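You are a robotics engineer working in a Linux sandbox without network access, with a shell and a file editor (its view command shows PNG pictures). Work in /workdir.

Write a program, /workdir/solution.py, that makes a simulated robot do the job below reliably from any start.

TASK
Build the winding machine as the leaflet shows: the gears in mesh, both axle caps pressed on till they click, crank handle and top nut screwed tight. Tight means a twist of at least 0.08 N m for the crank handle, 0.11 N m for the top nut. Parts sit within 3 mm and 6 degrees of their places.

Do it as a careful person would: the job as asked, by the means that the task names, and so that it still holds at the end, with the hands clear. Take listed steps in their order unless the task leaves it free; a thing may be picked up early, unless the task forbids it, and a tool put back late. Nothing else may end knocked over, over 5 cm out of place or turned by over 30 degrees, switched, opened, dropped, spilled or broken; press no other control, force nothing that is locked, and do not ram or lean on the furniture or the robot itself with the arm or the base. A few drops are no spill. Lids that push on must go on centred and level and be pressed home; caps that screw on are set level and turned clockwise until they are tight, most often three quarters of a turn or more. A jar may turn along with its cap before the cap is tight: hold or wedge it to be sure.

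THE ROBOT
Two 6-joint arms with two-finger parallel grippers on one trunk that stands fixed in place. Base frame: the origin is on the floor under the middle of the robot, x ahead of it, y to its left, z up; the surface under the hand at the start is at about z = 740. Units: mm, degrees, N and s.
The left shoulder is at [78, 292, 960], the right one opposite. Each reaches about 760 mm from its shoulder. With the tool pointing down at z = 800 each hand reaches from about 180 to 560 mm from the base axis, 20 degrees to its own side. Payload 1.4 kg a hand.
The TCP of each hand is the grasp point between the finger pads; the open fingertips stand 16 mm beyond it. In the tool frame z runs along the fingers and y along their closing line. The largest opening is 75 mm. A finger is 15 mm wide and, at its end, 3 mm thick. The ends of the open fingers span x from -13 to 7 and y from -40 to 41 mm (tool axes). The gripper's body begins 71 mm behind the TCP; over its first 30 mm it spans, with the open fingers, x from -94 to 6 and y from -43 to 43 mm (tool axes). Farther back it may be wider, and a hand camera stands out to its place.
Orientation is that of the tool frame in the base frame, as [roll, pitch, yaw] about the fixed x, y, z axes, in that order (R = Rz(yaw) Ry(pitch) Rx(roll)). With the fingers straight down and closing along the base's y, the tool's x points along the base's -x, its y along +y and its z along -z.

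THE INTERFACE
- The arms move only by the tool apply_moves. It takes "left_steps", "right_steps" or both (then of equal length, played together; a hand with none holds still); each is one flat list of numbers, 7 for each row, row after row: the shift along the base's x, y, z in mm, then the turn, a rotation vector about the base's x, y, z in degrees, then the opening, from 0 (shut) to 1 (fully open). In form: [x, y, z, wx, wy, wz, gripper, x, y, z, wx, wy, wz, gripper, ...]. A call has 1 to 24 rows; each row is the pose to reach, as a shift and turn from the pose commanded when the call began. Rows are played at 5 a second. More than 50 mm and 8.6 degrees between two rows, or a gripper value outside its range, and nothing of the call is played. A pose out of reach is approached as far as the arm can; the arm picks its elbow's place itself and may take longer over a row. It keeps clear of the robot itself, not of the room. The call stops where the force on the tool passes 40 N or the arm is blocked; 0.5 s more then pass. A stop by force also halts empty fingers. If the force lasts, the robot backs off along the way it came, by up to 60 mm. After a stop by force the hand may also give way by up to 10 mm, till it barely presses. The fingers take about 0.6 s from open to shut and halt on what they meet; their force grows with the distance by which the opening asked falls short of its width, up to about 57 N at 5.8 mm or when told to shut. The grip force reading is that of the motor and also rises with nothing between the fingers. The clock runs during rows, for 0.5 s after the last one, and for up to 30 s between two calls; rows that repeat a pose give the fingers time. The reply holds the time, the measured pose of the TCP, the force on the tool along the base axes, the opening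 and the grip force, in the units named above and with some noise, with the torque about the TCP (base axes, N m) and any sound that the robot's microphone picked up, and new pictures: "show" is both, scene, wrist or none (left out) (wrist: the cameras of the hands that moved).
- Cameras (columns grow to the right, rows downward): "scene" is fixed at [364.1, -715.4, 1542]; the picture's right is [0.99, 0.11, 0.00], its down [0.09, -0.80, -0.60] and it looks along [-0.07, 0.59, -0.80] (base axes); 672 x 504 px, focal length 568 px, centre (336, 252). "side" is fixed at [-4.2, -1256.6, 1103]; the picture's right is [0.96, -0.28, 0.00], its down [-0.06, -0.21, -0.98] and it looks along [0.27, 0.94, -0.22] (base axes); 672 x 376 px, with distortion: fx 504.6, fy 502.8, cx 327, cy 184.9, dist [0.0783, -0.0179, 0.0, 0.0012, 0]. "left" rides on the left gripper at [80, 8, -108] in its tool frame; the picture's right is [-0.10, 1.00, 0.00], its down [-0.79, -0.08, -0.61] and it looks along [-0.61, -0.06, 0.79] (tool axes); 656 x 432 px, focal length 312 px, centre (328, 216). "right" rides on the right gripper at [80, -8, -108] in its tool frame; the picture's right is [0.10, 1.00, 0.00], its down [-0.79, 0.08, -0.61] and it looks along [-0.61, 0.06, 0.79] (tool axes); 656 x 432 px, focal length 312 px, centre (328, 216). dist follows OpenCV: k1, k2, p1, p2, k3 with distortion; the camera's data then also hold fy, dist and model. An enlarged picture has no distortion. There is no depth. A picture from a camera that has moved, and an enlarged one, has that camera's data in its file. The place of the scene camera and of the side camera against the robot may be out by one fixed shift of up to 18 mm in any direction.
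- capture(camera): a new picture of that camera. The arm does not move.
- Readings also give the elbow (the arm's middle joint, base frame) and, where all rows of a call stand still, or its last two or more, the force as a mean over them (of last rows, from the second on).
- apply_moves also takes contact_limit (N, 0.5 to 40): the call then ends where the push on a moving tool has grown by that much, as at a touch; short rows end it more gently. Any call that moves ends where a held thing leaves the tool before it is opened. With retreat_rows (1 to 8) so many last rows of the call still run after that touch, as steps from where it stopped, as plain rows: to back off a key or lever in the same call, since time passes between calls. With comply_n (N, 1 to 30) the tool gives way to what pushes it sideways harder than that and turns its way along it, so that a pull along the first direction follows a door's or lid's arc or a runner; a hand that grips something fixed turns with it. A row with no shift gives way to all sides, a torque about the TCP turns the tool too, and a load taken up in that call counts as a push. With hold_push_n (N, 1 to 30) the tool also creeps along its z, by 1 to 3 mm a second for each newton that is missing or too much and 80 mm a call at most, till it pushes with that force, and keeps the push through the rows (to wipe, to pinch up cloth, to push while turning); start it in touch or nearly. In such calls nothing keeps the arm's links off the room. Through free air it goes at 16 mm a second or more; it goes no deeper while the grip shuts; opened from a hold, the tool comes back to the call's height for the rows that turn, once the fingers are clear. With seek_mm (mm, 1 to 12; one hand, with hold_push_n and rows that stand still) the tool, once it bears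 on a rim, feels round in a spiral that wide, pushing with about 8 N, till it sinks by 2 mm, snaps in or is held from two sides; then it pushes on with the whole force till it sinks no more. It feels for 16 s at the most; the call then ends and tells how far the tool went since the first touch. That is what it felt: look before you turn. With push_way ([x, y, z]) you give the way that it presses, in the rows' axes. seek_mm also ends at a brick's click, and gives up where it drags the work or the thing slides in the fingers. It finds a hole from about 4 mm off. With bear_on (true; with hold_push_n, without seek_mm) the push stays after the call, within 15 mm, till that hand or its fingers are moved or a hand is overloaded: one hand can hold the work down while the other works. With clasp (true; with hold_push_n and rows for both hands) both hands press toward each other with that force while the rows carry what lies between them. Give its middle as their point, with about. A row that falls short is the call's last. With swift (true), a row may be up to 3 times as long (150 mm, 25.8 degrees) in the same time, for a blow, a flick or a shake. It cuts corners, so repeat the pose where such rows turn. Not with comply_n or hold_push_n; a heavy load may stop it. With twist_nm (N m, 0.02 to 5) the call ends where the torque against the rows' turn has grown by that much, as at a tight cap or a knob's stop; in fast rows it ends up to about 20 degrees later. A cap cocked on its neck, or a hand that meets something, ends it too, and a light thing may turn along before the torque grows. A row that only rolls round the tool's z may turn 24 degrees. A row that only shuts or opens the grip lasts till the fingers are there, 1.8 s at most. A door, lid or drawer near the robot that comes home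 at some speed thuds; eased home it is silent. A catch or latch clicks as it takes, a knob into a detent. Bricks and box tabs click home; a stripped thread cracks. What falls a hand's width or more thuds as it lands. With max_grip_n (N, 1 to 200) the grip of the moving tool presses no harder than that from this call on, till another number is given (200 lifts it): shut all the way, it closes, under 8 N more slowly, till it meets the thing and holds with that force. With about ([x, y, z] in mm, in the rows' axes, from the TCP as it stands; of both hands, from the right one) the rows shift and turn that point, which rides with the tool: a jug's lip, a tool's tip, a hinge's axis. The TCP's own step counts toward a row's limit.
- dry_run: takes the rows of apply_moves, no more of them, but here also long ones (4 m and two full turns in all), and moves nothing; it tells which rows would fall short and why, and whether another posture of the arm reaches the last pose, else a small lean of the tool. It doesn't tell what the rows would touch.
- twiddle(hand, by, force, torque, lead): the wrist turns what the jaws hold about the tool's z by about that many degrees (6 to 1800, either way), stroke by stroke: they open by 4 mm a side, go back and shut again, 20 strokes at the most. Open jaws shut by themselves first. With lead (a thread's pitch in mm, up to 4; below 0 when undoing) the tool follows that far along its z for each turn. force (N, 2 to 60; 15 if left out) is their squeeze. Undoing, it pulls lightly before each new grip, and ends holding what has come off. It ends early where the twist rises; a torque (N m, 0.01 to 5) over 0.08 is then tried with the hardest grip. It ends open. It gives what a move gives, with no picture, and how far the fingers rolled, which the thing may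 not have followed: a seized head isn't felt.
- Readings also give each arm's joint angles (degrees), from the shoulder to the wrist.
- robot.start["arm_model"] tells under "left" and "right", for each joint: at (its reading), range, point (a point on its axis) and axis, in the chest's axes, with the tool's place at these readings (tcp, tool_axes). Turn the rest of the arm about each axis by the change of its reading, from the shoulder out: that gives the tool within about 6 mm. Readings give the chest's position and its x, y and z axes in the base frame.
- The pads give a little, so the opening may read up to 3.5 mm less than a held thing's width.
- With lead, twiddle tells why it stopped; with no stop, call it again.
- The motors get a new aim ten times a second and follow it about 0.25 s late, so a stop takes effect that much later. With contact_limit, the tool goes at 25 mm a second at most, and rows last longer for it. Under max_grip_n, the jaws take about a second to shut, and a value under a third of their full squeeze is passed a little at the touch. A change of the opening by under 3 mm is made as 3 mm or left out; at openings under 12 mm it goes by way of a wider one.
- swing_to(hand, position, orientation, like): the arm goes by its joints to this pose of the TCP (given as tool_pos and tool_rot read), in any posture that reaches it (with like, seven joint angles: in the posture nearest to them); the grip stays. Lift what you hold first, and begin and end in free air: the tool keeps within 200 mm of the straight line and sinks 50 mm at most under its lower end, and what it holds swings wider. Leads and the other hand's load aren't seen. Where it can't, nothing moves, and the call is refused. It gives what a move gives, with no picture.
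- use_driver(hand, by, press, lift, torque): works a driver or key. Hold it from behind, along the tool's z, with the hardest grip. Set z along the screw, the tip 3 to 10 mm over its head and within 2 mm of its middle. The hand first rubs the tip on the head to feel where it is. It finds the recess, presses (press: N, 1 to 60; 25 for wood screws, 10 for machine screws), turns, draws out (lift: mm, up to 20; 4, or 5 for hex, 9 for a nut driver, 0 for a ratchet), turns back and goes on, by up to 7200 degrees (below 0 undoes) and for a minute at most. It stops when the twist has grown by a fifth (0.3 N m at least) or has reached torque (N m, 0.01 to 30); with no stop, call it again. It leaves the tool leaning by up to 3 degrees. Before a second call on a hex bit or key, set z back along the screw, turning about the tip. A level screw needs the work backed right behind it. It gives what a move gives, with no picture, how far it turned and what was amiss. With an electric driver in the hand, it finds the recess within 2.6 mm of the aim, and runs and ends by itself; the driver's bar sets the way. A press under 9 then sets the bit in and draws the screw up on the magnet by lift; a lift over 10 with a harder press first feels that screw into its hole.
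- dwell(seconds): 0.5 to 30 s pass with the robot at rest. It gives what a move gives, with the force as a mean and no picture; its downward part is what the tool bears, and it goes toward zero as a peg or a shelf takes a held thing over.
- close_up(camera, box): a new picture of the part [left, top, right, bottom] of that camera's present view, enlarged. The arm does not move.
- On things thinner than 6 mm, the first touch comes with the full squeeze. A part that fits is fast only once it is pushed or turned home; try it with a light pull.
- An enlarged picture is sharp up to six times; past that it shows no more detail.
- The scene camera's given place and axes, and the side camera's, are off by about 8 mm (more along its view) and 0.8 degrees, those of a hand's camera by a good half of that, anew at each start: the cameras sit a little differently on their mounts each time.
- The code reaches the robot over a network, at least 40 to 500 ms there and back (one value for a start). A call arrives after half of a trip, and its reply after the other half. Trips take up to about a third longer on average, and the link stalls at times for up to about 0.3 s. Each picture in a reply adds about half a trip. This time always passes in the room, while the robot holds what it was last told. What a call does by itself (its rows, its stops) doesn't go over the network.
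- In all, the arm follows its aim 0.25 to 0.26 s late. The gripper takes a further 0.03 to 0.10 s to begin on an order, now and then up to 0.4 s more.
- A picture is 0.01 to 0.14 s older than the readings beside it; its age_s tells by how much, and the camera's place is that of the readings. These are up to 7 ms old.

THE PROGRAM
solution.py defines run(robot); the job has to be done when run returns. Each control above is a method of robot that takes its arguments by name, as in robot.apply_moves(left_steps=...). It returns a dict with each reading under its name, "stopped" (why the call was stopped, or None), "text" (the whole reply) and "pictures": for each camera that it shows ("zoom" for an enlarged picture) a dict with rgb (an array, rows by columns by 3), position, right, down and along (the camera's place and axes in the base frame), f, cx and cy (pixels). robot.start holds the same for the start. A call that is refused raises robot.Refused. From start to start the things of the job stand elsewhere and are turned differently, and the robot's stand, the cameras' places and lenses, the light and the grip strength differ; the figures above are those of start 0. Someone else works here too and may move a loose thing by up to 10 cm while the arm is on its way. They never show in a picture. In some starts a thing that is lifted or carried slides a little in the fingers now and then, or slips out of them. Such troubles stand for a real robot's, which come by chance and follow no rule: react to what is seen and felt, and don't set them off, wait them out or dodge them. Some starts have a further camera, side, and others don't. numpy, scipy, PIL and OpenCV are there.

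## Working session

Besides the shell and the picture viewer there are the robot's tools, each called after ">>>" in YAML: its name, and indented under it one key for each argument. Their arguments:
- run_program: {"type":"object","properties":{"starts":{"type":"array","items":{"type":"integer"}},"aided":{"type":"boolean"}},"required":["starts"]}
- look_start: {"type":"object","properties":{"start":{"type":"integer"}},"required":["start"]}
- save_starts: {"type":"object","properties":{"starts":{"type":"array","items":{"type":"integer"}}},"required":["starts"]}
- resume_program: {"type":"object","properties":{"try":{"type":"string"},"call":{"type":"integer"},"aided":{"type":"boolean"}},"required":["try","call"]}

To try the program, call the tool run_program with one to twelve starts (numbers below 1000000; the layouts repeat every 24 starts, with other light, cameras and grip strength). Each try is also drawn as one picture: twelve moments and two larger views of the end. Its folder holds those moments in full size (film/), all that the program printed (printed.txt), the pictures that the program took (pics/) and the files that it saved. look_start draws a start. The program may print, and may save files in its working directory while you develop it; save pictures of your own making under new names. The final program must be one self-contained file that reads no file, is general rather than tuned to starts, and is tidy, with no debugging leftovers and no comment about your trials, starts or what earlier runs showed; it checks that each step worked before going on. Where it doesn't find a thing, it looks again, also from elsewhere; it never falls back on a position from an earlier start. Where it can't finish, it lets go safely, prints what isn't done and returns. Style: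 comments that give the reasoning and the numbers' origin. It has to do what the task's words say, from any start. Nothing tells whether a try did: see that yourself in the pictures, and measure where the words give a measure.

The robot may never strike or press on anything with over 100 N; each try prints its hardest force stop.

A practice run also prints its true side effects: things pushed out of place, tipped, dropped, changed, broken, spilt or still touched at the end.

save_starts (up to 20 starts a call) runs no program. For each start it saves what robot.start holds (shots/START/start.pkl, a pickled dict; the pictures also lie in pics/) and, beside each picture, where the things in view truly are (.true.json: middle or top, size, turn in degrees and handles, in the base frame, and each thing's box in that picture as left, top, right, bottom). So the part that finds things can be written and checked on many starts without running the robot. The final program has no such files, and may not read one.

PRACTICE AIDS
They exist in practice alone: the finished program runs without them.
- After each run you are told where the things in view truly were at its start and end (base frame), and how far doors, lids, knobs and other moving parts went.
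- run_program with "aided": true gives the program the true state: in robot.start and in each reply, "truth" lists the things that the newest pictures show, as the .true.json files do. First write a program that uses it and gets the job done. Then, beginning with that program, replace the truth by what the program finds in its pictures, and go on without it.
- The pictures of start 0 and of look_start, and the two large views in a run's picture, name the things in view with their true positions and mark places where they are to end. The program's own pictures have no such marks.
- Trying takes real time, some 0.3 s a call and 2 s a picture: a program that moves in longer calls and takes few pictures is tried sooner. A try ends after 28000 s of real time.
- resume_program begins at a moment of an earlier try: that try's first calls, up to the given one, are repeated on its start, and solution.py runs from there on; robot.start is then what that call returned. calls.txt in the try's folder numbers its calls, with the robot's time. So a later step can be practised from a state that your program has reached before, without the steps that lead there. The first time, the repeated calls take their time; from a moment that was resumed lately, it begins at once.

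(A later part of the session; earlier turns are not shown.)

```bash
cd /workdir; cat src/f_plan.py src/g_sight.py
```

```text
from e_parts import *

# ---------------------------------------------------------------- room for the hand, grasps and ways

YAWS = np.arange(0, 360, 10)
OPEN = 14.0  # the fingers open this much wider than the part
# What dry_run refuses: a box round the robot's platform (middle, half sizes), and a radius round shoulders and mast.
PLATFORM, POST = np.array([[0, 0, 820], [182, 458, 38]]), 80.0


def hand_corners(gap):
    y = gap / 2
    P = [(6, y, 15.5), (-5, y, 15.5), (6, y + 3, 15.5), (-5, y + 3, 15.5), (-16, y + 4, 1.6), (-42, y + 9, -21),
         (-68, y + 17, -39), (7, y + 9, -21), (-95, y + 22, -50), (7, y + 22, -50), (-95, 50, -85), (7, 50, -85),
         (-75, 30, -200), (-15, 30, -200), (45, 12, -113), (87, 16, -100), (104, 16, -117), (99, 16, -105), (87, 16, -134)]
    return np.vstack([P, np.array(P) * [1, -1, 1]])


class Scene:
    """What the hand and its load have to keep clear of, as far as it is known now."""

    def __init__(self, things, leaflet, skip=()):
        things = [t for t in things if t.known and t not in skip and not isinstance(t.parent, Arm)]
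        self.slabs = [(inv(t.pose), t.shape.hi[:2] + 2, SLABS[t.shape]) for t in things if t.shape in SLABS]
        skins = [(t, t.shape.skin()) for t in things]
        self.points = np.vstack([apply(t.pose, P[P[:, 2] > SLABS.get(t.shape, -2) + 1]) for t, P in skins]
                                + [np.zeros((1, 3))])
        self.leaflet = leaflet

    def ground(self, P):
        z = np.full(P.shape[:-1], TABLE)
        for back, half, height in self.slabs:
            z[np.all(np.abs(apply(back, P)[..., :2]) < half, -1)] = TABLE + height
        return z

    def headroom(self, Ts, gap):
        """How far each pose keeps the hand over table, boards and base, and off the leaflet and the robot."""
        P = np.einsum("nij,kj->nki", Ts[:, :3, :3], hand_corners(gap)) + Ts[:, None, :3, 3]
        x, y, z = P[..., 0], P[..., 1], P[..., 2]
        robot = np.minimum((np.abs(P - PLATFORM[0]) - PLATFORM[1]).max(-1), np.hypot(x - 60, np.abs(y) - 300) - POST)
        robot = np.minimum(robot, np.hypot(x, y) - POST)
        free = np.minimum(z - self.ground(P), robot)
        if self.leaflet is not None:
            P = apply(inv(self.leaflet), P)
            free = np.minimum(free, np.clip(np.abs(P[..., 1]) - 230, 0, 80) - P[..., 0] - 8)
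        return free.min(1)

    def lifted(self, Ts, gap):
        """The poses raised by up to 3.5 mm where the fingertips would come too near the table."""
        Ts = Ts.copy()
        Ts[:, 2, 3] += np.clip(2.5 - self.headroom(Ts, gap), 0, 3.5)
        return Ts

    def distance(self, T, gap, load=None):
        """From the nearest thing; load is (shape, pose in the hand) and counts as its enclosing cylinder."""
        P = self.points
        P = P[(np.abs(P[:, :2] - T[:2, 3]).max(1) < 190) & (P[:, 2] > T[2, 3] - (60 if load is None else 130))]
        P = apply(inv(T), P)
        free = hand_distance(P, gap).min(initial=40.0)
        if load is not None:
            shape, local = load
            P, low = apply(inv(local), P), apply(T @ local, shape.corners[::5])
            out = np.c_[np.hypot(P[:, 0], P[:, 1]) - shape.hi[:2].max(), np.abs(P[:, 2] - shape.mid[2]) - shape.mid[2]]
            free = min(free, out.max(1).min(initial=40.0), (low[:, 2] - self.ground(low)).min())
        return free


def grasp(floor, yaw, lean):
    """The tool's pose in a part's frame, with the fingertips' lowest corner at this height."""
    slant = np.radians(min(abs(lean), 45))
    return tool([0, 0, floor + 6.5 * np.cos(slant) + 6 * np.sin(slant)], yaw, lean) @ pose(
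        -PAD - UP * 2 * (abs(lean) > 40))


class Options:
    """Tool poses to choose from, each of which has to be in reach and clear at every one of the rises (mm
    straight up). Costs count 'a little worse': tight room, joints near their ends, a twisted wrist."""

    def __init__(self, scene, arm, Ts, gap, rises=(0,), extra=0.0):
        self.scene, self.Ts, self.gap, self.rises, self.costs = scene, Ts, gap, rises, {}
        room = scene.headroom(raised(Ts, min(rises)), gap)
        low, high = arm.solve(raised(Ts, min(rises))), arm.solve(raised(Ts, max(rises)))
        joints = np.minimum(leeway(low), leeway(high))
        self.rough = (extra + (np.maximum(25 - joints, 0) / 10) ** 2 + (low[:, 5] / 90) ** 2
                      + np.maximum(3 - room, 0) + np.where((joints < 5) | (room < 1.5), np.inf, 0))

    def cost(self, i):
        """Adds what takes long to reckon: the nearness of other things."""
        if i not in self.costs:
            free = 40.0 if np.isfinite(self.rough[i]) else 0.0
            for mm in self.rises:
                if free > 1.5:
                    free = min(free, self.scene.distance(raised(self.Ts[i], mm), self.gap))
            self.costs[i] = self.rough[i] + (max(10 - free, 0) / 4) ** 2 if free > 1.5 else np.inf
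        return self.costs[i]

    def worst(self, i, window):
        """Where the poses go round an axis in the steps of YAWS: the worst within these steps of the i-th."""
        return max(self.cost((i + k) % len(self.Ts)) for k in window)

    def bound(self, window):
        return np.max([np.roll(self.rough, -k) for k in window], 0)

    def best(self, window=(0,), extra=0.0):
        """The least cost and its pose, or None."""
        extra = np.broadcast_to(extra, len(self.Ts))
        cost, i = cheapest(self.bound(window) + extra, lambda i: self.worst(i, window) + extra[i])
        return cost, None if i is None else self.Ts[i]


def cheapest(rough, cost, limit=np.inf):
    """The least cost under the limit and its index (or None), given a lower bound for each."""
    best = None
    for i in np.argsort(rough, axis=None):
        if rough.flat[i] >= limit:
            break
        if cost(i) < limit:
            limit, best = cost(i), i
    return limit, best


def skeleton(hand, q):
    """Points along the middle of the forearm, wrist and hand."""
    T, points, _ = links(hand, q)
    return np.vstack([np.linspace(points[2], points[3], 6), points[4],
                      apply(T, [(-44, 0, -135), (-70, 0, -70), (-15, 0, -70), (0, 0, 0), (80, 0, -115)])])


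def apart(hand, q, other):
    """How far this arm keeps from the other one, taking each to be 100 mm thick."""
    return np.linalg.norm(skeleton(hand, q)[:, None] - skeleton(other.hand, other.q), axis=2).min() - 100


def find_way(scene, arm, other, goal, gap, load=None):
    """Joint angles to pass through on the way to goal: straight if that is clear, else over a higher pose."""

    def room(q):
        T = arm.true_pose(q) if q is arm.q or q is goal else shift @ fk(arm.hand, q + bend)
        return min(scene.distance(T, gap, load), scene.headroom(T[None], gap)[0], apart(arm.hand, q, other))

    def clear(a, b):
        n = int(np.linalg.norm((b - a) * [9, 8, 6, 4, 3, 2]) / 12) + 2
        for t in sorted(np.linspace(0, 1, n)[1:-1], key=lambda t: abs(t - 0.5)):
            q = a + t * (b - a)
            # Near its ends the way may be as tight as they are; elsewhere fast moves stray by up to 15 mm.
            want = min([22.0] + [r - 3 + 0.25 * np.linalg.norm((q - end) * [9, 8, 6, 4, 3, 2]) for end, r in ends])
            if room(q) < want:
                return False
        return True

    shift, bend = pose(arm.errors[24:]), arm.error_terms(goal) @ arm.errors[:24]
    ends = [(q, room(q)) for q in (arm.q, goal)]
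    if clear(arm.q, goal):
        return [goal]
    random = np.random.default_rng(0)

    def higher(q, mm):
        up = ik(arm.hand, raised(fk(arm.hand, q), mm))
        return up if leeway(up) > 3 else q - [0, mm / 8, 0, 0, 0, 0]

    ways = [[higher((arm.q + goal) / 2, mm)] for mm in (40, 80, 130)]
    ways += [[higher(arm.q, mm), higher(goal, mm)] for mm in (30, 60, 100, 150, 200)]
    ways += [[higher(q, random.uniform(20, 200)) + random.normal(0, 8, 6) for q in (arm.q, goal)] for _ in range(60)]
    for way in ways:
        stops = [arm.q, *way, goal]
        if leeway(np.array(way)).min() > 3 and all(map(clear, stops, stops[1:])):
            return stops[1:]
    raise Trouble(f"there is no clear way for the {arm.hand} arm")


def pinches(shape, G, width):
    """Whether this grasp meets the part with the pads alone, which give by about 1.5 mm each."""
    skin = apply(inv(G), shape.skin())
    return hand_distance(skin, width + OPEN).min() > 1.2 and hand_distance(skin, width).min() > -1.5


@functools.cache
def grasps(shape, grip, lean):
    """The grasps (in the part's frame) at this lean from its axis, one for each of YAWS, and which of them fit."""
    floor, width, flats = grip
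    G = np.array([grasp(floor, yaw, lean) for yaw in YAWS])
    return G, pinches(shape, G[flats[0] // 10 if flats else 0], width) & np.isin(YAWS, flats or YAWS)


@functools.cache
def holds(shape, hold):
    """Those that fit of the grasps from all sides and from below."""
    height, width, flats = hold
    G = np.array([[tool([0, 0, height], yaw, lean) @ pose(-PAD) for yaw in flats or YAWS]
                  for lean in range(30, 331, 10)])
    return np.vstack([row for row in G if pinches(shape, row[0], width)])


def lengthwise(shape):
    """Grasps of a round part by its two ends, and its length."""
    foot, top = shape.solids[0].z[[0, -1]]
    return np.array([spin(yaw) @ pose(UP * (foot + top) / 2, rot([side, 0, 0])) @ pose(-PAD)
                     for yaw in YAWS for side in (90, -90)]), top - foot


def opening(G, width):
    """How wide the fingers open for a grasp; more where they meet the part's axis at a slant."""
    return min(width + OPEN + 30 * abs(G[2, 1]), 75)


def askew(Ts):
    """Fingers that close along a slope reach the part one before the other, and one of them is low."""
    return (Ts[:, 2, 1] / 0.26) ** 2


def grasp_options(scene, arm, shape, T, grip, lean, rises):
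    G, fits = grasps(shape, grip, lean)
    return Options(scene, arm, T @ G, grip[1] + OPEN, rises, np.where(fits, askew(T @ G), np.inf))
from f_plan import *

# ---------------------------------------------------------------- following known things with the hands' cameras

FOUND = 0.42  # share of a shape's edges that a picture must show; fits in a wrong place stay near 0.25
Match = collections.namedtuple("Match", "score edges pose lesson")  # the pose is in the camera's frame


class Sight:
    def __init__(self, robot):
        self.robot, self.belief = robot, Belief()
        self.arms = {hand: Arm(robot, hand, self.belief) for hand in SIDE}
        self.things = {name: Thing(self.belief, name, shape) for name, shape in KIT.items()}
        self.base, self.leaflet, self.random = self.things["base"], None, np.random.default_rng(0)
        lens = robot.start["pictures"]["left"]
        self.focal, self.frame = lens["f"], np.array(lens["rgb"].shape[1::-1], float)

    def scene(self, *skip):
        return Scene(self.things.values(), self.leaflet, skip)

    def zoom(self, arm, points, margin=6.0):
        """A picture enlarged as far as it still shows these points with a margin in mm."""
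        P = apply(inv(arm.camera.pose), points)
        P[:, 2] = np.maximum(P[:, 2], 30)
        u, border = self.frame / 2 + self.focal * P[:, :2] / P[:, 2:], margin * self.focal / P[:, 2].mean()
        lo, hi = np.clip(u.min(0) - border, 0, self.frame), np.clip(u.max(0) + border, 0, self.frame)
        half = np.clip(((hi - lo) / self.frame).max(), 1 / 6, 1) * self.frame / 2
        mid = np.clip((lo + hi) / 2, half, self.frame - half)
        return arm.picture(np.clip(np.r_[mid - half, mid + half], 0, np.tile(self.frame, 2)))

    def hiders(self, arm, thing):
        """What may stand between this arm's camera and the thing, with poses in the camera's frame."""
        if thing is arm.fingers:
            return []
        back = inv(arm.camera.pose)
        others = [a.fingers for a in self.arms.values()] + list(self.things.values())
        # Only the yarn guide stands in something; else a board that is known a little too high would hide edges.
        others = [o for o in others if SLABS.get(o.shape) != 6 or thing.shape is GUIDE]
        return [(o.shape, back @ o.pose) for o in others if o.known and o is not thing]

    def match(self, arm, pic, thing):
        """Fits the thing from where it is expected and, the more it is in doubt, from more places around."""
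        T0, J, S = thing.seen_from(arm.camera)
        shape, others = thing.shape, self.hiders(arm, thing)
        mid, axis = apply(T0, shape.mid), T0[:3, 2]
        level = np.eye(3) - np.outer(axis, axis) * (shape.period == 0)
        doubt = (np.sqrt(np.linalg.eigvalsh(S[:3, :3])[-1])
                 + np.radians(np.sqrt(np.linalg.eigvalsh(level @ S[3:, 3:] @ level)[-1])) * shape.radius * 0.6)
        random, root = np.random.default_rng(0), np.linalg.cholesky(S)
        starts = [T0] + [nudge(T0, root @ random.normal(size=6), mid) for _ in range(int(min(doubt / 1.2, 14)))]
        if shape.period and axis @ S[3:, 3:] @ axis > (shape.period / 5) ** 2:
            starts += [T0 @ spin(shape.period * share) for share in np.arange(-2, 4) / 6 if share]
        coarse = [mm for mm in (12, 7, 4, 2.5) if mm < max(2.6, 3.5 * doubt)]
        fits = sorted((fit(shape, T, pic, T0, S, others, coarse) for T in starts), key=lambda f: -f[1] * min(f[3], 40))
        T, score, C, count = max((fit(shape, f[0], pic, T0, S, others, (1.5, 0.8, 0.5)) for f in fits[:2]),
                                 key=lambda f: f[1] * min(f[3], 40))
        return Match(score * min(count / 40, 1), count, T, (J, S, gap6(T, T0, shape.mid), C))

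    def measure(self, arm, pic, thing, moved=None):
        """Learns from the picture where the thing is, and tells whether it was there. With moved (a
        covariance) it also tries whether the thing has shifted by about that much since it was last seen."""
        found = self.match(arm, pic, thing)
        if moved is not None:
            thing.loosen(moved)
            again = self.match(arm, pic, thing)
            if again.score > max(found.score + 0.05, FOUND):
                found = again
            else:
                thing.loosen(-moved)
        if found.score > FOUND:
            self.belief.learn(*found.lesson)
            if thing.parent is None and thing.shape not in SLABS:
                self.settle(thing)
        return found.score > FOUND

    def settle(self, part):
        """A loose part touches what it rests on, which tells its height better than its size in a picture."""
        P = apply(part.pose, np.vstack([part.shape.corners, [0, 0, 0]]))
        ground = self.scene(part).ground(P + 0.3 * (P - part.mid))
        low = P[P[:, 2].argmin()]
        if np.ptp(ground) == 0 and abs(ground[0] - low[2]) < 8:
            J = part.slopes(low)[2:3]
            prior = J @ self.belief.P @ J.T
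            share = prior[0] / (prior[0] + 1.0 ** 2)
            self.belief.learn(J, prior, share * (ground[0] - low[2]), prior * (1 - share))

    def look(self, arm, thing, moved=None, points=None):
        margin = 6 + 2 * np.sqrt(thing.seen_from(arm.camera)[2][:2, :2].trace())
        pic = self.zoom(arm, apply(thing.pose, thing.shape.corners) if points is None else points, margin)
        return self.measure(arm, pic, thing, moved)
```

```bash
cd /workdir; cat src/h_hands.py
```

```text
from g_sight import *

# ---------------------------------------------------------------- going, taking, fitting and letting go

SLID = spread((2.5, 1, 2.5), (3, 7, 4))  # how far a part may have slid in the fingers, in the tool's axes
SHOVED = spread((6, 6, 0.01), (0.01, 0.01, 3))  # how far the base may have been shifted unnoticed
NUDGED = spread((6, 6, 2), (5, 5, 10))  # the same for a loose part


class Lost(Trouble):
    """A thing is not where it was last seen."""

    def __init__(self, thing):
        super().__init__(f"the {thing.name} is not where it was")
        self.thing = thing


class Hands(Sight):
    def other(self, arm):
        return self.arms["left" if arm.hand == "right" else "right"]

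    def go(self, arm, T):
        if not arm.synced:
            arm.sync()
        goal, load = arm.joints_for(T), arm.held and (arm.held.shape, arm.held.local)
        for q in find_way(self.scene(), arm, self.other(arm), goal, arm.gap, load):
            arm.travel(q)

    def park(self, arm):
        arm.watching = None
        rest = tool([270, 400 * SIDE[arm.hand], 970])
        if np.linalg.norm(arm.pose[:3, 3] - rest[:3, 3]) > 40:
            self.go(arm, rest)

    def view(self, arm, point, distance, yaw=None, lean=10, past=(), across=None):
        """Goes where the camera has the point well over the fingertips, near this yaw and lean if it can.
        It looks past these things, and across this direction."""
        yaws, leans = (a.ravel() for a in np.meshgrid(YAWS[::2], np.arange(-10, 81, 15)))
        Ts = np.array([tool([0, 0, 0], *angles) for angles in zip(yaws, leans)])
        C = Ts @ arm.mount
        rays = 0.96 * C[:, :3, 2] - 0.28 * C[:, :3, 1]
        Ts[:, :3, 3] = point - C[:, :3, 3] - rays * distance
        yaw = heading(arm.pose[:3, 1]) - 90 if yaw is None else yaw
        scene = self.scene()
        extra = (wrap(yaws - yaw) / 25) ** 2 + ((leans - lean) / 12) ** 2 + np.maximum(40 - scene.headroom(Ts, 75), 0)
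        extra += [0 if apart(arm.hand, q, self.other(arm)) > 35 else np.inf for q in arm.solve(Ts)]
        for thing in past:
            back = inv(thing.pose)
            extra += 30 * thing.shape.hides(apply(back, point - rays * distance), apply(back, point))
        if across is not None:
            extra += 30 * (rays @ unit(across)) ** 4
        best = Options(scene, arm, Ts, 75, (-15, 10), extra).best()[1]
        try:
            if best is not None:
                self.go(arm, best)
        except Trouble:
            return False
        return best is not None

    def watch(self, arm, point, target):
        """Has the other hand's camera join in each check, from another side: one camera tells depth poorly."""
        other = self.other(arm)
        past = [arm.fingers] + [t for t in self.things.values() if t.known and t not in (arm.held, target)]
        if self.view(other, point, 300, -70 * SIDE[other.hand], 25, past, point - arm.camera.pose[:3, 3]):
            other.watching = target

    def see(self, arm, thing, moved, points=None):
        if not self.look(arm, thing, moved, points):
            raise Lost(thing)

    def see_base(self, arm, near):
        """The base's axles and the edges around this point of it."""
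        corners = apply(self.base.pose, BASE.corners)
        close = (np.linalg.norm((corners - near)[:, :2], axis=1) < 80) & (corners[:, 2] < near[2] + 30)
        self.see(arm, self.base, SHOVED, corners[close & (corners[:, 2] > TABLE + 10)])

    # -- taking and letting go

    def take(self, arm, part, G, width):
        """Takes the part with this grasp, looking at it anew on the way down."""
        planned = part.pose @ G
        self.park(self.other(arm))
        arm.grip(opening(G, width) + 12)
        self.go(arm, raised(planned, 35))
        self.see(arm, part, NUDGED)
        if not part.shape.period:
            G = spin(twist(inv(part.pose) @ planned @ inv(G))) @ G
        if np.abs(gap6(part.pose @ G, planned, PAD) * [1, 1, 1, 1, 1, 0.4]).max() > 6:
            return False
        arm.line(raised(part.pose @ G, 18), about=PAD)
        arm.grip(opening(G, width))
        self.see(arm, part, NUDGED)
        arm.line(arm.dipped(part.pose @ G, -3, PAD), pace=7, about=PAD)
        self.see(arm, part, NUDGED)
        arm.trim(part.pose @ G, PAD, 0.7)
        arm.dip(gap6(arm.pose, part.pose @ G, PAD)[2], PAD)
        self.clasp(arm, part, width)
        arm.rise(self.engaged(part) + 8, 5)
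        arm.rise(25, 12)
        self.see(arm, part, SLID)
        return True

    def engaged(self, part):
        """How deep the part's foot is on an axle or in a socket."""
        P, foot = self.scene(part).points, part.pose[:3, 3]
        near = np.linalg.norm((P - foot)[:, :2], axis=1) < (20 if part.shape is GUIDE else 4.5)
        return P[near, 2].max(initial=foot[2]) - foot[2]

    def clasp(self, arm, part, width, newtons=45.0):
        before = arm.gap
        arm.grip(0, newtons)
        # The pads give by up to 3.5 mm.
        gap = arm.gap
        if not -4.5 < gap - width < 3:
            arm.grip(before)
            raise Trouble(f"the fingers closed to {gap:.0f} mm on the {part.name}")
        # Closing pads bring a part to their middle and lay its axis flat between them.
        local = inv(arm.pose) @ part.pose
        part.hand_to(arm, spread((0.7, 0.5, 0.6), (1.5, 2, 1.5)))
        pinch, flat = apply(local, part.shape.mid), np.zeros(3)
        if abs(local[1, 2]) < 0.8:
            pinch = pinch + local[:3, 2] * ((PAD - pinch) @ local[:3, 2])
            flat = rvec(tip_onto(local[:3, 2], local[:3, 2] * [1, 0, 1]))
        part.local, arm.held = nudge(local, np.r_[0, -pinch[1], 0, flat], pinch), part

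    def let_go(self, arm, parent):
        part = arm.held
        arm.grip(arm.gap + OPEN + 2)
        part.hand_to(parent, spread(0.6, 1.5))
        arm.held = None
        arm.strain()

    # -- fitting

    def fitted(self, arm, seat, period=0, near=None, guided=False):
        """The tool's pose that has the held part on the seat, turned as little as its fit allows. A part
        pivots easily between the pads, so once an axle guides it the hand need not lean after it."""
        local, now = arm.held.local, inv(seat) @ (arm.pose if near is None else near)
        if guided:
            upright = tip_onto(local[:3, 2] * [1, 0, 1], now[2, :3] * [1, 0, 1])
            local = nudge(local, np.r_[0, 0, 0, rvec(upright)], PAD)
        yaw = twist(now @ local)
        return seat @ spin(period * round(yaw / period) if period else yaw) @ inv(local)

    def offset(self, part, seat):
        """The part's foot in the seat's frame."""
        return (inv(seat) @ part.pose)[:3, 3]

    def check(self, arm, seat, touched=True):
        """Looks at the held part and at the base; contact may have bent the arm and rocked the base."""
        if touched:
            arm.strain(0.2)
            arm.held.loosen(spread(0.2, (0.5, 1.5, 0.7)))
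            self.base.loosen(spread((0.25, 0.25, 0.01), (0.01, 0.01, 0.15)))
        part, other = arm.held, self.other(arm)
        self.see(arm, part, SLID)
        if other.watching:
            # That camera has not moved, so its pictures hold the base still and show what the work does.
            other.watching.loosen(spread(0.05, (0.2, 0.2, 1.5 * touched)))
            pic = self.zoom(other, np.vstack([apply(t.pose, t.shape.corners) for t in (part, other.watching)]))
            for thing in (self.base, other.watching, part):
                self.measure(other, pic, thing)
        self.look(arm, other.watching) if other.watching else self.see_base(
            arm, apply(seat, [0, 0, self.offset(part, seat)[2]]))

    def enter(self, arm, seat, height, depth, period=0, near=None):
        """Takes the held part's foot straight down through a roomy opening at this height over the seat.
        seat is a function, since each picture betters what is known of it."""
        part = arm.held
        for attempt in range(3):
            for rise in (12, 4):
                arm.line(raised(self.fitted(arm, seat(), period, near), height + rise), rise, part.local[:3, 3])
                self.check(arm, seat(), attempt > 0 and rise > 4)
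            level = raised(self.fitted(arm, seat(), period, near), self.offset(part, seat())[2])
            arm.trim(level, part.local[:3, 3], 0.4, rolling=period > 0)
            if self.lower(arm, seat, height - depth, period, 2.5, False) < height - 1.5:
                return
        raise Trouble(f"the {part.name} does not go on")

    def ease(self, arm, seat, height, period=0, hover=2.5, guided=True, seek=True):
        """The same for a tight opening, from just over it: aims with the wrist and dips by the shoulder.
        If that fails twice and the work stands firm, the robot feels for the opening."""
        part = arm.held
        for attempt in range(5):
            over = self.offset(part, seat())[2] - height
            if over < -1.6:
                return
            if attempt == 2 and seek:
                arm.press(8, seek_mm=3)
            else:
                if attempt or not 0.7 < over < hover + 2:
                    goal = raised(self.fitted(arm, seat(), period, guided=guided), height)
                    arm.line(arm.dipped(goal, -hover, part.local[:3, 3]), 2.5, part.local[:3, 3], free=not attempt)
                    self.check(arm, seat(), guided or attempt > 0)
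                goal = raised(self.fitted(arm, seat(), period, guided=guided), height)
                arm.trim(goal, part.local[:3, 3], 0.22, rolling=period > 0)
                arm.dip(self.offset(part, seat())[2] - height + 3.5, part.local[:3, 3])
            self.check(arm, seat())
        if self.offset(part, seat())[2] > height - 1.6:
            raise Trouble(f"the {part.name} does not go on")

    def lower(self, arm, seat, height, period=0, pace=6.0, guided=True):
        """Slides the held part down and tells how high over the seat it then is."""
        arm.line(raised(self.fitted(arm, seat(), period, guided=guided), height), pace, PAD, free=False)
        self.check(arm, seat())
        return self.offset(arm.held, seat())[2]

    def leave(self, arm, seat, rise):
        """Lets the part slide the rest of its way, and tells how high over its seat it stays."""
        part = arm.held
        where = inv(seat()) @ part.pose
        self.let_go(arm, self.base)
        arm.rise(rise)
        return self.height(arm, part, seat, heading(where[:3, 0]), where[2, 3])

    def height(self, arm, part, seat, yaw, up_to):
        """Finds a part that rests on its axle somewhere between its seat and this height."""
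        self.see_base(arm, seat()[:3, 3])
        pic = self.zoom(arm, np.vstack([apply(raised(seat(), z), part.shape.corners) for z in (0, up_to)]))
        tries = []
        for z in np.arange(0, max(up_to, 0) + 3, 4):
            part.put(inv(self.base.pose) @ raised(seat(), z) @ spin(yaw), spread((0.3, 0.3, 1.5), (1, 1, 4)), self.base)
            tries.append((self.match(arm, pic, part).score, part.local))
        part.local = max(tries, key=lambda t: t[0])[1]
        if not self.measure(arm, pic, part):
            raise Lost(part)
        return self.offset(part, seat())[2]
```

```bash
cd /workdir; cat src/i_find.py
```

```text
from h_hands import *

# ---------------------------------------------------------------- finding things by colour and outline

# Per part: its colour, the stretch of its axis that shows this colour, and the tilts at which it can rest.
# Small tilts are those on a board's edge; near 90 it lies on its side, at 180 on its head.
LOOKS = {LARGE: ("wood", 0, 22, (0,)), IDLER: ("wood", 0, 22, (0, 10, 180)), PLATE: ("wood", 0, 16, (0,)),
         SPINDLE: ("wood", 0, 68, (0, 12, 100)), CORE: ("wood", 0, 60, (0, 12, 94, 180)),
         HANDLE: ("wood", 7.9, 60, (0, 84, 96)), GUIDE: ("wood", 15.1, 89, (0, 90)),
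         CAP: ("red", 0, 14, (0, 22, 90, 180)), NUT: ("brass", 0, 17, (0, 15, 90, 180))}
CELL = 4.0
CHART = np.stack(np.meshgrid(np.arange(120, 900, CELL), np.arange(-700, 620, CELL), [TABLE + 8]), -1)[:, :, 0]


def hull(pixels):
    return cv2.convexHull(np.asarray(pixels, np.float32))[:, 0]


def centroid(polygon):
    m = cv2.moments(polygon)
    return np.array([m["m10"], m["m01"]]) / (m["m00"] + 1e-9)


def tints(pic):
    """Logarithms of red over green, green over blue, and brightness."""
    r, g, b = np.log(cv2.GaussianBlur(pic.rgb.astype(np.float32), (0, 0), 0.8) + 4).transpose(2, 0, 1)
    return np.dstack([r - g, g - b, (r + g + b) / 3])


class Overview:
    """A whole picture, sorted into colours. Light and camera tint everything alike, so colours are told by
    how they differ from the table, which is the bluest large thing in view."""

    def __init__(self, pic, camera, mount, fingers):
        self.pic, self.camera = pic, camera
        v, u = np.mgrid[4:pic.size[1]:8, 4:pic.size[0]:8]
        rays = np.dstack([(np.dstack([u, v]) - pic.centre) / pic.f, np.ones(u.shape)]).reshape(-1, 3)
        hidden = fingers.hides(apply(mount, 300 * rays), mount[:3, 3]).reshape(u.shape)
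        self.clear = cv2.resize(cv2.dilate(np.uint8(hidden), np.ones((3, 3))), tuple(pic.size), interpolation=0) == 0
        self.cells = apply(inv(camera), CHART)
        F = tints(pic)
        work = self.charted(self.clear) & (np.abs(CHART[..., :2] - [450, -40]) < [190, 520]).all(-1)
        table = self.charted(F)[work] if work.sum() > 200 else F[self.clear]
        table = table[table[:, 2] > np.median(table[:, 2]) - 0.6]
        red, yellow, bright = (F - np.median(table[table[:, 1] < np.percentile(table[:, 1], 10) + 0.08], 0)).transpose(2, 0, 1)
        # Typical (red, yellow): light wood 0.18, 0.31; dark 0.31, 0.32; brass 0.2, 0.66; caps 0.9, 0; boards -0.36, 0.21.
        self.masks = {"red": red - yellow > 0.42, "brass": (yellow > 0.46) & (yellow - red > 0.3) & (red > 0),
                      "green": red < -0.18, "white": (bright > 0.25) & (np.abs(red) < 0.12) & (yellow < 0.17)}
        self.masks["wood"] = (red > 0.06) & (yellow > 0.15) & ~self.masks["red"]
        self.dark = (red > 0.25) & (bright < -0.35)

    def charted(self, image):
        """What the picture shows at each of the chart's cells."""
        u = np.where(self.cells[..., 2:] > 30, self.pic.pixels(self.cells), -9).astype(np.float32)
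        return cv2.remap(image.astype(np.float32), u[..., 0], u[..., 1], cv2.INTER_NEAREST).astype(image.dtype)

    def outline(self, points):
        return hull(self.pic.pixels(apply(inv(self.camera), points)))

    def point(self, pixel, z):
        ray = self.camera[:3, :3] @ np.r_[(pixel - self.pic.centre) / self.pic.f, 1]
        return self.camera[:3, 3] + ray * (z - self.camera[2, 3]) / min(ray[2], -0.05)

    def blobs(self, colour, known):
        """Outlines of the patches of this colour that lie wholly in view and belong to no known thing."""
        mask = np.uint8(self.masks[colour] & self.clear)
        for thing in known:
            for solid in thing.shape.solids:
                P = apply(thing.pose, np.vstack([p for p, _ in solid.edges(np.array([1e3, 0, 0]), 6)]))
                if solid.hole or apply(inv(self.camera), P)[:, 2].min() < 30:
                    continue
                covered = cv2.dilate(cv2.fillConvexPoly(0 * mask, np.int32(self.outline(P)), 1), np.ones((5, 5))) > 0
                if thing.shape in SLABS and solid is thing.shape.solids[0]:
                    covered &= (thing.shape is BASE and colour == "wood") & ~self.dark
                mask[covered] = 0
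        mask = cv2.morphologyEx(mask, cv2.MORPH_OPEN, np.ones((3, 3)))
        rim = cv2.dilate(np.uint8(~self.clear), np.ones((3, 3)), borderValue=1) > 0
        paper = cv2.dilate(np.uint8(self.masks["white"]), np.ones((7, 7))) > 0  # the leaflet shows parts too
        for contour in cv2.findContours(mask, cv2.RETR_LIST, cv2.CHAIN_APPROX_NONE)[0]:
            u = contour[:, 0]
            if cv2.contourArea(contour, True) < -15 and rim[u[:, 1], u[:, 0]].mean() < 0.1 and (
                    paper[u[:, 1], u[:, 0]].mean() < 0.6):
                yield hull(u + 0.6 * (u - u.mean(0)) / (np.linalg.norm(u - u.mean(0), axis=1)[:, None] + 1e-6))

    def guesses(self, blob, shape, scene):
        """For each way in which the part can rest, the pose that covers the blob best, with the overlap."""
        _, low, high, tilts = LOOKS[shape]
        body = shape.corners[(shape.corners[:, 2] >= low) & (shape.corners[:, 2] <= high)]
        middle, area = centroid(blob), cv2.contourArea(blob)
        spot = self.point(middle, TABLE + 15)
        if not 150 < spot[0] < 800 or abs(spot[1]) > 660 or np.linalg.norm(spot - self.camera[:3, 3]) > 540:
            return
        for tilt in tilts:
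            tries = []
            for way in np.arange(0, 360, 360 if tilt % 180 == 0 else 15 if tilt > 45 else 60):
                T = pose(spot, rot([0, 0, way]) @ rot([0, tilt, 0]))
                for _ in range(3):
                    P = apply(T, shape.corners)
                    T = raised(T, (scene.ground(P) - P[:, 2]).max())
                    z, outline = apply(T, body)[:, 2].mean(), self.outline(apply(T, body))
                    shift = middle - centroid(outline)
                    T = pose(self.point(middle, z) - self.point(middle - shift, z)) @ T
                shared = cv2.intersectConvexConvex(blob, np.float32(outline + shift))[0]
                tries.append((shared / (area + cv2.contourArea(outline) - shared), T))
                if tries[0][0] < 0.25:
                    break
            yield max(tries, key=lambda t: t[0])


class Chart:
    """The table from above, pieced together from overviews."""

    def __init__(self):
        self.seen, self.votes = 0, dict.fromkeys(("wood", "green", "white"), 0)

    def add(self, view):
        clear = view.charted(view.clear) * (300 / np.maximum(view.cells[..., 2], 300)) ** 4
        # Later pictures count more, since things may have been moved.
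        self.seen = 0.5 * self.seen + clear
        for colour in self.votes:
            self.votes[colour] = 0.5 * self.votes[colour] + clear * (2 * view.charted(view.masks[colour]) - 1)

    def rectangle(self, colour, size, yaws, where):
        """The pose, among the cells where, of the rectangle with most of this colour in it and least around it."""
        share, best = np.float32(self.votes[colour] / (self.seen + 1e-4)), (-1, None)
        n = int(np.hypot(*size) / 2 / CELL) + 7
        grid = np.stack(np.meshgrid(*[np.arange(-n, n + 1) * CELL] * 2, [0]), -1)[:, :, 0]
        for yaw in yaws:
            P = (grid @ rot([0, 0, yaw]))[..., :2]
            out = (np.abs(P) - np.divide(size, 2)).max(-1)
            # Of the leaflet only the foot is sought; behind that it goes on.
            inner, ring = out < 0, (out > 0) & (out < 20) & (P[..., 0] < (size[0] / 2 if colour == "white" else np.inf))
            kernel = np.float32(inner / inner.sum() - ring / ring.sum()) / 2
            score = np.where(where, cv2.filter2D(share, -1, kernel, borderType=cv2.BORDER_CONSTANT), -1)
            if score.max() > best[0]:
                best = score.max(), pose([*CHART.reshape(-1, 3)[score.argmax(), :2], TABLE], rot([0, 0, yaw]))
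        return best


class Search(Hands):
    def __init__(self, robot):
        super().__init__(robot)
        self.probe = Thing(self.belief, "probe", CAP)

    def overview(self, arm, x, y, distance=400):
        self.park(self.other(arm))
        if arm.gap < 70:
            arm.grip(75)
        # A second look at the same place comes from a slightly different side.
        yaw = -25 * SIDE[arm.hand] + self.random.uniform(-25, 25)
        if any(self.view(arm, np.array([x, y, TABLE]), mm, yaw, 0) for mm in (distance, 280)):
            return Overview(arm.picture(), arm.camera.pose, arm.camera.local, arm.fingers.shape)

    def find_slab(self, arm, slab, x, y):
        """Finds the base or a board near this place: its rectangle by colour, which end is which by edges."""
        colour, size, chart = "wood" if slab is self.base else "green", 2 * slab.shape.hi[:2], Chart()
        near = (np.linalg.norm(CHART[..., :2] - [x, y], axis=-1) < 230) & (CHART[..., 0] > 250)
        aim, slab.known = np.array([x, y]), False
        for shift in ((0, 0), (0, 0), (110, 0), (0, 0), (-80, 0), (0, 130), (0, -130)):
            view = self.overview(arm, *(aim + shift))
            if view is None:
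                continue
            chart.add(view)
            score, T = chart.rectangle(colour, size, range(0, 180, 4), near)
            print('rect', slab.name, score, T[:2, 3], heading(T[:, 0]))
            centred, aim = np.linalg.norm(T[:2, 3] - aim - shift) < 120, T[:2, 3] if score > 0.3 else aim
            if score > 0.4 and centred:
                pic, tries = self.zoom(arm, apply(T, slab.shape.corners), 20), []
                for turn in (0, 180):
                    slab.put(T @ spin(turn), spread((12, 12, 0.2), (0.05, 0.05, 4)))
                    found = self.match(arm, pic, slab)
                    fittings = fit(Shape(*slab.shape.solids[1:]), found.pose, pic, found.pose, spread(0.7, 0.2),
                                   [(slab.shape, found.pose)], (1.5, 0.8))[1]
                    tries.append((found.score + fittings, found.score, slab.local))
                print('flips', [t[:2] for t in tries])
                _, score, slab.local = max(tries, key=lambda t: t[0])
                if score > 0.55 and self.measure(arm, pic, slab):
                    return
                slab.known = False
        raise Trouble(f"the {slab.name} is not to be seen")

    def find_leaflet(self, chart):
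        """The leaflet is 420 mm wide and leans back by 27 degrees; beside it there is 100 mm more room."""
        where = (CHART[..., 0] > self.base.pose[0, 3] + 100) & (np.abs(CHART[..., 1]) < 170)
        score, T = chart.rectangle("white", (50, 420), range(-6, 7, 3), where)
        print('leaflet', score, T[:2, 3], heading(T[:, 0]))
        self.leaflet = T @ pose([-25, 0, 0], rot([0, 27, 0]))

    def spot(self, arm, view):
        """Tells what each unexplained patch of a part's colour is, by its edges in an enlarged picture."""
        loose = [t for t in self.things.values() if t.shape in LOOKS and (t.parent is None or not t.known)]
        scene = self.scene()
        for colour in ("red", "brass", "wood"):
            for blob in list(view.blobs(colour, [t for t in self.things.values() if t.known])):
                guesses = sorted(((overlap, shape, T) for shape in {t.shape for t in loose} if LOOKS[shape][0] == colour
                                  for overlap, T in view.guesses(blob, shape, scene)), key=lambda g: -g[0])[:6]
                guesses = [g for g in guesses if g[0] > max(0.55, guesses[0][0] - 0.2)]
                if all(t.known for t in loose if any(g[1] is t.shape for g in guesses)):
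                    continue
                pic = self.zoom(arm, apply(guesses[0][2], guesses[0][1].corners), 10)
                score, shape, T, cov = self.identify(arm, pic, guesses)
                missing = [t for t in loose if t.shape is shape and not t.known]
                if score > 0.5 and missing:
                    missing[0].put(T, cov)
                    self.measure(arm, pic, missing[0])
                    if shape is LARGE:
                        self.find_insert(arm, pic, missing[0])

    def identify(self, arm, pic, guesses):
        """The guess that explains most edges, covers the patch, and needn't sink into the table for it."""
        tries = []
        for overlap, shape, T in guesses:
            turn = np.kron(np.eye(2), T[:3, :3])
            cov = spread((4, 4, 2.5), 0) + turn @ spread(0, (8, 8, max(shape.period / 3, 1))) @ turn.T
            self.probe.shape = shape
            self.probe.put(T, cov)
            found = self.match(arm, pic, self.probe)
            sunk = apply(T, shape.mid)[2] - apply(arm.camera.pose @ found.pose, shape.mid)[2]
            tries.append((found, overlap / 2 - (sunk / 25) ** 2, shape, T, cov))
        most = max(t[0].edges for t in tries) + 1
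        print('tries', [(next(k for k, v in KIT.items() if v is t[2])[-6:], round(angle(t[3][:3, 2], UP)), round(t[0].score, 2), t[0].edges, round(2 * t[1], 2)) for t in tries])
        found, _, shape, T, cov = max(tries, key=lambda t: (t[0].score - FOUND) * t[0].edges / most + t[1])
        return found.score, shape, T, cov

    def find_insert(self, arm, pic, gear):
        """The teeth tell the large gear's turn only up to a tooth; the bright brass tells the rest."""
        ring = np.array([[CRANK, 0, 10] + rot([0, 0, a]) @ [4.3, 0, 0] for a in range(0, 360, 20)])
        T, F = inv(arm.camera.pose) @ gear.pose, tints(pic)
        u = np.float32([pic.pixels(apply(T @ spin(yaw), ring)) for yaw in YAWS])
        brass = np.median(cv2.remap(F[..., 1] - F[..., 0] + 0.3 * F[..., 2], u[..., 0], u[..., 1], cv2.INTER_LINEAR), 1)
        print('insert', np.sort(brass - np.median(brass))[-3:])
        gear.local = gear.local @ spin(YAWS[brass.argmax()])
        return brass.max() - np.median(brass) > 0.2

    def calibrate(self, arm):
        """Views of the base from several sides show how far the arm's readings are off."""
        self.park(self.other(arm))
        for yaw, lean in ((-30, 5), (10, 20), (-70, 5), (-40, 35)):
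            if self.view(arm, apply(self.base.pose, [0, 0, 40]), 330, yaw * SIDE[arm.hand], lean):
                if not self.look(arm, self.base, SHOVED):
                    self.find_slab(arm, self.base, *self.base.pose[:2, 3])

    def survey(self):
        for arm in self.arms.values():
            arm.sync()
            arm.grip(75)
            self.measure(arm, arm.picture(), arm.fingers)
        self.find_slab(self.arms["right"], self.base, 420, -20)
        chart = Chart()
        for arm in self.arms["right"], self.arms["left"]:
            self.calibrate(arm)
            x, y = self.base.pose[:2, 3]
            self.find_slab(arm, self.things[arm.hand + " board"], x + 20, y / 2 + 320 * SIDE[arm.hand])
        for arm in self.arms.values():
            board = self.things[arm.hand + " board"].mid
            for dx, dy in ((-80, 0), (100, 40), (200, -240)):
                view = self.overview(arm, board[0] + dx, board[1] + dy * SIDE[arm.hand])
                if view:
                    chart.add(view)
                    self.spot(arm, view)
        self.find_leaflet(chart)
        for part in self.things.values():
            if not part.known:
                self.find(part)

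    def find(self, part):
        """Looks for a part all over the table, first where it was last."""
        x, y = self.base.pose[:2, 3]
        spots = [(x + dx, y / 2 + dy, 400) for dx in (-110, 40, 190) for dy in (-450, -270, -90, 90, 270, 450)]
        last = part.mid[:2] if part.local[:3, 3].any() else np.array([x, y + (-330 if part.shape in (LARGE, IDLER, SPINDLE, CAP, HANDLE) else 330)])
        spots.sort(key=lambda s: np.linalg.norm(s[:2] - last))
        part.known = False
        for x, y, distance in [(*last, 300)] + spots + [(x + 60, y + 70, 280) for x, y, _ in spots]:
            arm = min((a for a in self.arms.values() if not a.held), key=lambda a: -y * SIDE[a.hand])
            view = self.overview(arm, x, y, distance)
            if view:
                self.spot(arm, view)
            if part.known:
                return
        raise Trouble(f"the {part.name} is not to be seen")
```

```bash
cd /workdir; cat src/j_carry.py
```

```text
from i_find import *

# ---------------------------------------------------------------- getting a part into the right grasp

LEANS = (0, 10, -10, 20, -15, 30, -20, 40, 25, 35, -30, -40, 45, 50, -50)
ABOVE_ALL = TABLE + 175  # the finished machine stands 158 mm high


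class Seat:
    """Where a part goes, and what the hand needs there: room at these rises over it, and at the turns in
    window (steps of YAWS). turned(yaw) is the cost of seating the part at that yaw."""

    def __init__(self, place, rises, turned=np.zeros_like, window=(0,)):
        self.place, self.rises, self.turned, self.window = place, rises, turned, window

    def __call__(self):
        return self.place()


@functools.cache
def hand_skin(gap):
    """Points on the hand's surface: 2 mm apart near the fingertips, 10 mm farther back."""
    fine = np.mgrid[-45:9:2, -gap / 2 - 11:gap / 2 + 11:1.5, -20:17:2].reshape(3, -1).T
    coarse = np.mgrid[-100:110:10, -60:61:10, -200:-19:10].reshape(3, -1).T
    return np.vstack([P[(hand_distance(P, gap) < 0.3) & (hand_distance(P, gap) > -depth)]
                      for P, depth in ((fine, 1.2), (coarse, 10))])


def backed(T, mm):
    return T @ pose([0, 0, -mm])


class Carry(Search):
    def plan(self, part, seat, where):
        """Cost, arm, grasp and width for taking the part from this pose so that the same grasp can seat it."""
        scene, best, limit = self.scene(part), None, np.inf
        turns = seat.turned(wrap(YAWS[None] - YAWS[:, None]))
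        for lean in LEANS:
            for rank, grip in enumerate(GRIPS[part.shape]):
                for arm in self.arms.values():
                    take = grasp_options(scene, arm, part.shape, where, grip, lean, (0, 15, 35))
                    put = grasp_options(scene, arm, part.shape, seat(), grip, lean, seat.rises)
                    fixed = turns + (lean / 22) ** 2 + 2 * rank
                    limit, n = cheapest(
                        fixed + take.rough[:, None] + 1.5 * put.bound(seat.window),
                        lambda n: fixed.flat[n] + take.cost(n // 36) + 1.5 * put.worst(n % 36, seat.window), limit)
                    if n is not None:
                        best = arm, inv(where) @ take.Ts[n // 36], grip[1]
        return limit, best

    def pickups(self, arm, part, grips, skews=(0,)):
        """Those of these (grasps, width) with which the arm can lift the part as it lies: cost, grasp, width.
        Fingers that close at a skew turn a lying part until it is square to them."""
        scene, found = self.scene(part), []
        for (G, width), skew in itertools.product(grips, skews):
            Ts, gap = part.pose @ G @ pose(PAD), opening(G[0] @ pose(R=rot([skew, 0, 0])), width)
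            Ts[:, :3, :3] = rot([0, 0, skew]) @ Ts[:, :3, :3]
            Ts = scene.lifted(Ts[(Ts[:, 2, 2] < -0.3) & (askew(Ts) < 3)] @ pose(-PAD), gap)
            options = Options(scene, arm, Ts, gap, (0, 15, 35), 2 * askew(Ts) + 8 * (1 + Ts[:, 2, 2]) + (skew / 15) ** 2)
            found += [(options.cost(i), inv(part.pose) @ Ts[i], width) for i in np.argsort(options.rough)[:40]]
        return sorted((f for f in found if np.isfinite(f[0])), key=lambda f: f[0])

    def any_grasp(self, part):
        """The easiest way to pick the part up in order to put it elsewhere: arm, grasp and width."""
        shape, tilt, found = part.shape, angle(part.pose[:3, 2], UP), []
        for arm in self.arms.values():
            if tilt < 45:
                ways = self.pickups(arm, part, [(G[fits], grip[1]) for grip in GRIPS[shape] for lean in LEANS
                                                for G, fits in [grasps(shape, grip, lean)] if fits.any()])
            else:
                ways = self.pickups(arm, part, [(holds(shape, hold), hold[1]) for hold in HOLDS.get(shape, ())],
                                    (0, 20, -20, 35, -35) if tilt < 135 else (0,))
                ways += self.pickups(arm, part, [lengthwise(shape)] * (shape in (HANDLE, CORE, CAP, NUT)))
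            found += [(cost, arm, G, width) for cost, G, width in ways]
        return min(found, key=lambda f: f[0], default=(0,))[1:]

    def relay(self, part, seat):
        """Arm, grasp and width for taking the part so that the other hand can take it over and seat it."""
        best, limit = None, np.inf
        for arm in self.arms.values():
            offers = list(self.receptions(self.other(arm), part, seat))
            grips = [(holds(part.shape, hold), hold[1]) for hold in HOLDS.get(part.shape, ())] * bool(offers)
            tried = []
            for cost, G, width in self.pickups(arm, part, grips):
                # Grasps that differ only by a turn about a round part's axis pass it on alike.
                kind = G[2].round(1).tolist() + [round(heading(G[:3, 1])) % 180] * bool(part.shape.period)
                if cost < limit and kind not in tried:
                    tried.append(kind)
                    cost += self.meeting(arm, inv(G), width - 2.5, offers)[0]
                    if cost < limit:
                        limit, best = cost, (arm, G, width)
        return best

    def receptions(self, arm, part, seat):
        """The grasps with which this arm could seat the part, with their costs and widths."""
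        scene, turns = self.scene(part), seat.turned(wrap(YAWS[None] - YAWS[:, None]))
        for rank, grip in enumerate(GRIPS[part.shape]):
            for lean in LEANS[:10]:
                put = grasp_options(scene, arm, part.shape, seat(), grip, lean, seat.rises)
                costs = (turns + [put.worst(j, seat.window) for j in range(36)]).min(1) + (lean / 22) ** 2 + 2 * rank
                for G, fits, cost in zip(*grasps(part.shape, grip, lean), costs):
                    if fits and np.isfinite(cost):
                        yield cost, G, grip[1]

    def meeting(self, giver, local, gap, offers):
        """Cost, the giver's pose, and the other hand's grasp and width for passing on a part held like this."""
        taker, scene = self.other(giver), self.scene()
        skin, ranked = apply(inv(local), hand_skin(round(gap) + 2)), []
        for cost, G, width in offers:
            P = apply(inv(G), skin)
            room = min(hand_distance(P, width).min(), hand_distance(P + [0, 0, 15], width + OPEN).min())
            if room > 0.5:
                ranked.append((cost + (max(6 - room, 0) / 1.2) ** 2, G, width))
        random, best, limit = np.random.default_rng(0), None, np.inf
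        Ts = np.tile(np.eye(4), (20000, 1, 1))
        Ts[:, :3, :3] = Rotation.random(len(Ts), random_state=random).as_matrix()
        Ts[:, :3, 3] = random.uniform([300, -120, ABOVE_ALL + 10], [460, 120, ABOVE_ALL + 130], (len(Ts), 3))
        Ts = Ts[(leeway(giver.solve(Ts)) > 12) & (Ts[:, 1, 2] * SIDE[giver.hand] < 0.1)]
        gives = Options(scene, giver, Ts, 75, (-30,))
        for cost, G, width in sorted(ranked, key=lambda r: r[0])[:24]:
            near, far = (Options(scene, taker, backed(Ts @ local @ G, mm), 75, (-30,)) for mm in (0, 100))

            def total(i):
                # Of the skeletons, the forearms and wrists must keep apart; the hands were tested above.
                a, b = (skeleton(arm.hand, arm.solve(T)) for arm, T in ((giver, Ts[i]), (taker, near.Ts[i])))
                room = min(np.linalg.norm(p[:8, None] - q, axis=2).min() for p, q in ((a, b), (b, a)))
                return cost + gives.cost(i) + near.cost(i) + far.cost(i) if room > 125 else np.inf

            limit, i = cheapest(cost + gives.rough + near.rough + far.rough, total, limit)
            if i is not None:
                best = Ts[i], G, width
        return limit, best

    def hand_over(self, giver, T, G, width):
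        part, taker = giver.held, self.other(giver)
        self.go(giver, T)
        self.see(giver, part, SLID)
        taker.grip(width + OPEN + 6)
        self.go(taker, backed(part.pose @ G, 100))
        for mm in (40, 16, 0, 0):
            if mm or np.linalg.norm(gap6(part.pose @ G, taker.pose, PAD)[:3]) > 1.2:
                taker.line(backed(part.pose @ G, mm), 5 + mm / 3, PAD)
                self.see(taker, part, SLID)
        self.clasp(taker, part, width)
        giver.grip(giver.gap + OPEN + 6)
        giver.held = None
        giver.line(backed(giver.pose, 25), 8, free=False)
        taker.line(backed(taker.pose, 70), 20)
        self.see(taker, part, SLID)
        self.park(giver)

    def resting(self, arm):
        """Tool poses that put the held part on a free, level spot toward the middle, the best first;
        upright if it can stand and the grasp allows."""
        part, scene = arm.held, self.scene()
        spots = np.mgrid[-160:121:20, -440:441:20, 0:1].reshape(3, -1).T + self.base.pose[:3, 3]
        ring = np.array([rot([0, 0, a])[:, 0] for a in range(0, 360, 30)])
        ground = scene.ground(spots[:, None] + ring * (part.shape.radius + 8))
        spots[:, 2] = ground[:, 0]
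        room = np.linalg.norm(spots[:, None, :2] - scene.points[::4, :2], axis=2).min(1) - part.shape.radius
        reach = np.hypot(spots[:, 0] - 60, np.abs(spots[:, 1]) + 300)
        costs = (np.maximum(reach - 420, 0) / 50) ** 2 + (np.maximum(60 - room, 0) / 15) ** 2
        costs += (np.maximum(290 - spots[:, 0], 0) / 25) ** 2
        costs[(np.ptp(ground, axis=1) > 0) | (ground[:, 0] > TABLE + 10) | (room < 15)] = np.inf
        chosen, axis, level = np.argsort(costs)[:60:2], part.local[:3, 2], tool([0, 0, 0])[:3, :3]
        for down in [-axis] * (part.shape is not HANDLE) + [unit(UP - axis * axis[2])] * (part.shape in HOLDS) + [axis]:
            R = tip_onto(level @ down, -UP) @ level
            P = apply(pose(R=R) @ part.local, part.shape.corners)
            rest = pose(-np.r_[P.mean(0)[:2], P[:, 2].min()], R)
            Ts = np.array([pose(spots[i]) @ spin(yaw) @ rest for i in chosen for yaw in YAWS[::3]])
            options = Options(scene, arm, Ts, min(arm.gap + OPEN, 75), (0, 40), np.repeat(costs[chosen], 12))
            found = sorted((options.cost(i), i) for i in np.argsort(options.rough)[:40])
            if np.isfinite(found[0][0]):
                return [Ts[i] for cost, i in found if np.isfinite(cost)]
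        raise Trouble(f"there is no free spot for the {part.name}")

    def set_down(self, arm, seat):
        """Puts the held part down, if it can be where one grasp will take it to its seat."""
        part, spots = arm.held, self.resting(arm)
        T = next((T for T in spots if self.plan(part, seat, T @ part.local)[0] < 15), spots[0])
        self.go(arm, raised(T, 40))
        self.see(arm, part, SLID)
        T = min(self.resting(arm), key=lambda S: np.linalg.norm(gap6(S, T)))
        self.go(arm, raised(T, 25))
        arm.line(arm.dipped(T, -5, PAD), about=PAD)
        arm.dip(gap6(arm.pose, T, PAD)[2] + 1.5, PAD)
        self.let_go(arm, None)
        arm.rise(60)

    def obtain(self, part, seat):
        """Gets the part into a grasp that can seat it. One that lies or stands on its head is passed from
        hand to hand; one that no single grasp serves is first moved to an easier spot."""
        for _ in range(6):
            if part.parent is None:
                self.find(part)
            if not part.shape.period and angle(part.pose[:3, 2], UP) > 3:
                # A round part's own yaw is free: chosen so that one of YAWS closes the fingers level.
                part.local = part.local @ spin(heading(part.pose[2, :3]))
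            direct = self.plan(part, seat, part.pose)[1]
            relay = not direct and angle(part.pose[:3, 2], UP) > 45 and self.relay(part, seat)
            plan = direct or relay or self.any_grasp(part)
            if not plan:
                raise Trouble(f"no hand can take the {part.name}")
            arm = plan[0]
            if not self.take(arm, part, *plan[1:]):
                continue
            if direct:
                return arm
            meeting = relay and self.meeting(arm, part.local, arm.gap, self.receptions(self.other(arm), part, seat))[1]
            if meeting:
                self.hand_over(arm, *meeting)
                return self.other(arm)
            self.set_down(arm, seat)
        raise Trouble(f"no grasp suits the {part.name}")

    def bring(self, arm, seat, height):
        """Takes the held part to this height over its seat, checking from above that the base is still there."""
        for _ in range(3):
            Ts = np.array([seat() @ spin(yaw) @ inv(arm.held.local) for yaw in YAWS])
            T = Options(self.scene(), arm, Ts, arm.gap + OPEN, seat.rises).best(seat.window, seat.turned(wrap(YAWS)))[1]
            if T is None:
                break
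            heights = [z for z in np.arange(height, ABOVE_ALL - seat()[2, 3], 10) if leeway(arm.solve(raised(T, z))) > 8]
            self.go(arm, raised(T, max(heights, default=height)))
            self.see(arm, arm.held, SLID)
            if self.look(arm, self.base, SHOVED):
                if heights:
                    self.go(arm, raised(self.fitted(arm, seat(), 0, T), height))
                return T
            self.find_slab(self.other(arm), self.base, *self.base.pose[:2, 3])
            self.park(self.other(arm))
        raise Trouble(f"the {arm.held.name} can't be brought to its place in this grasp")
```

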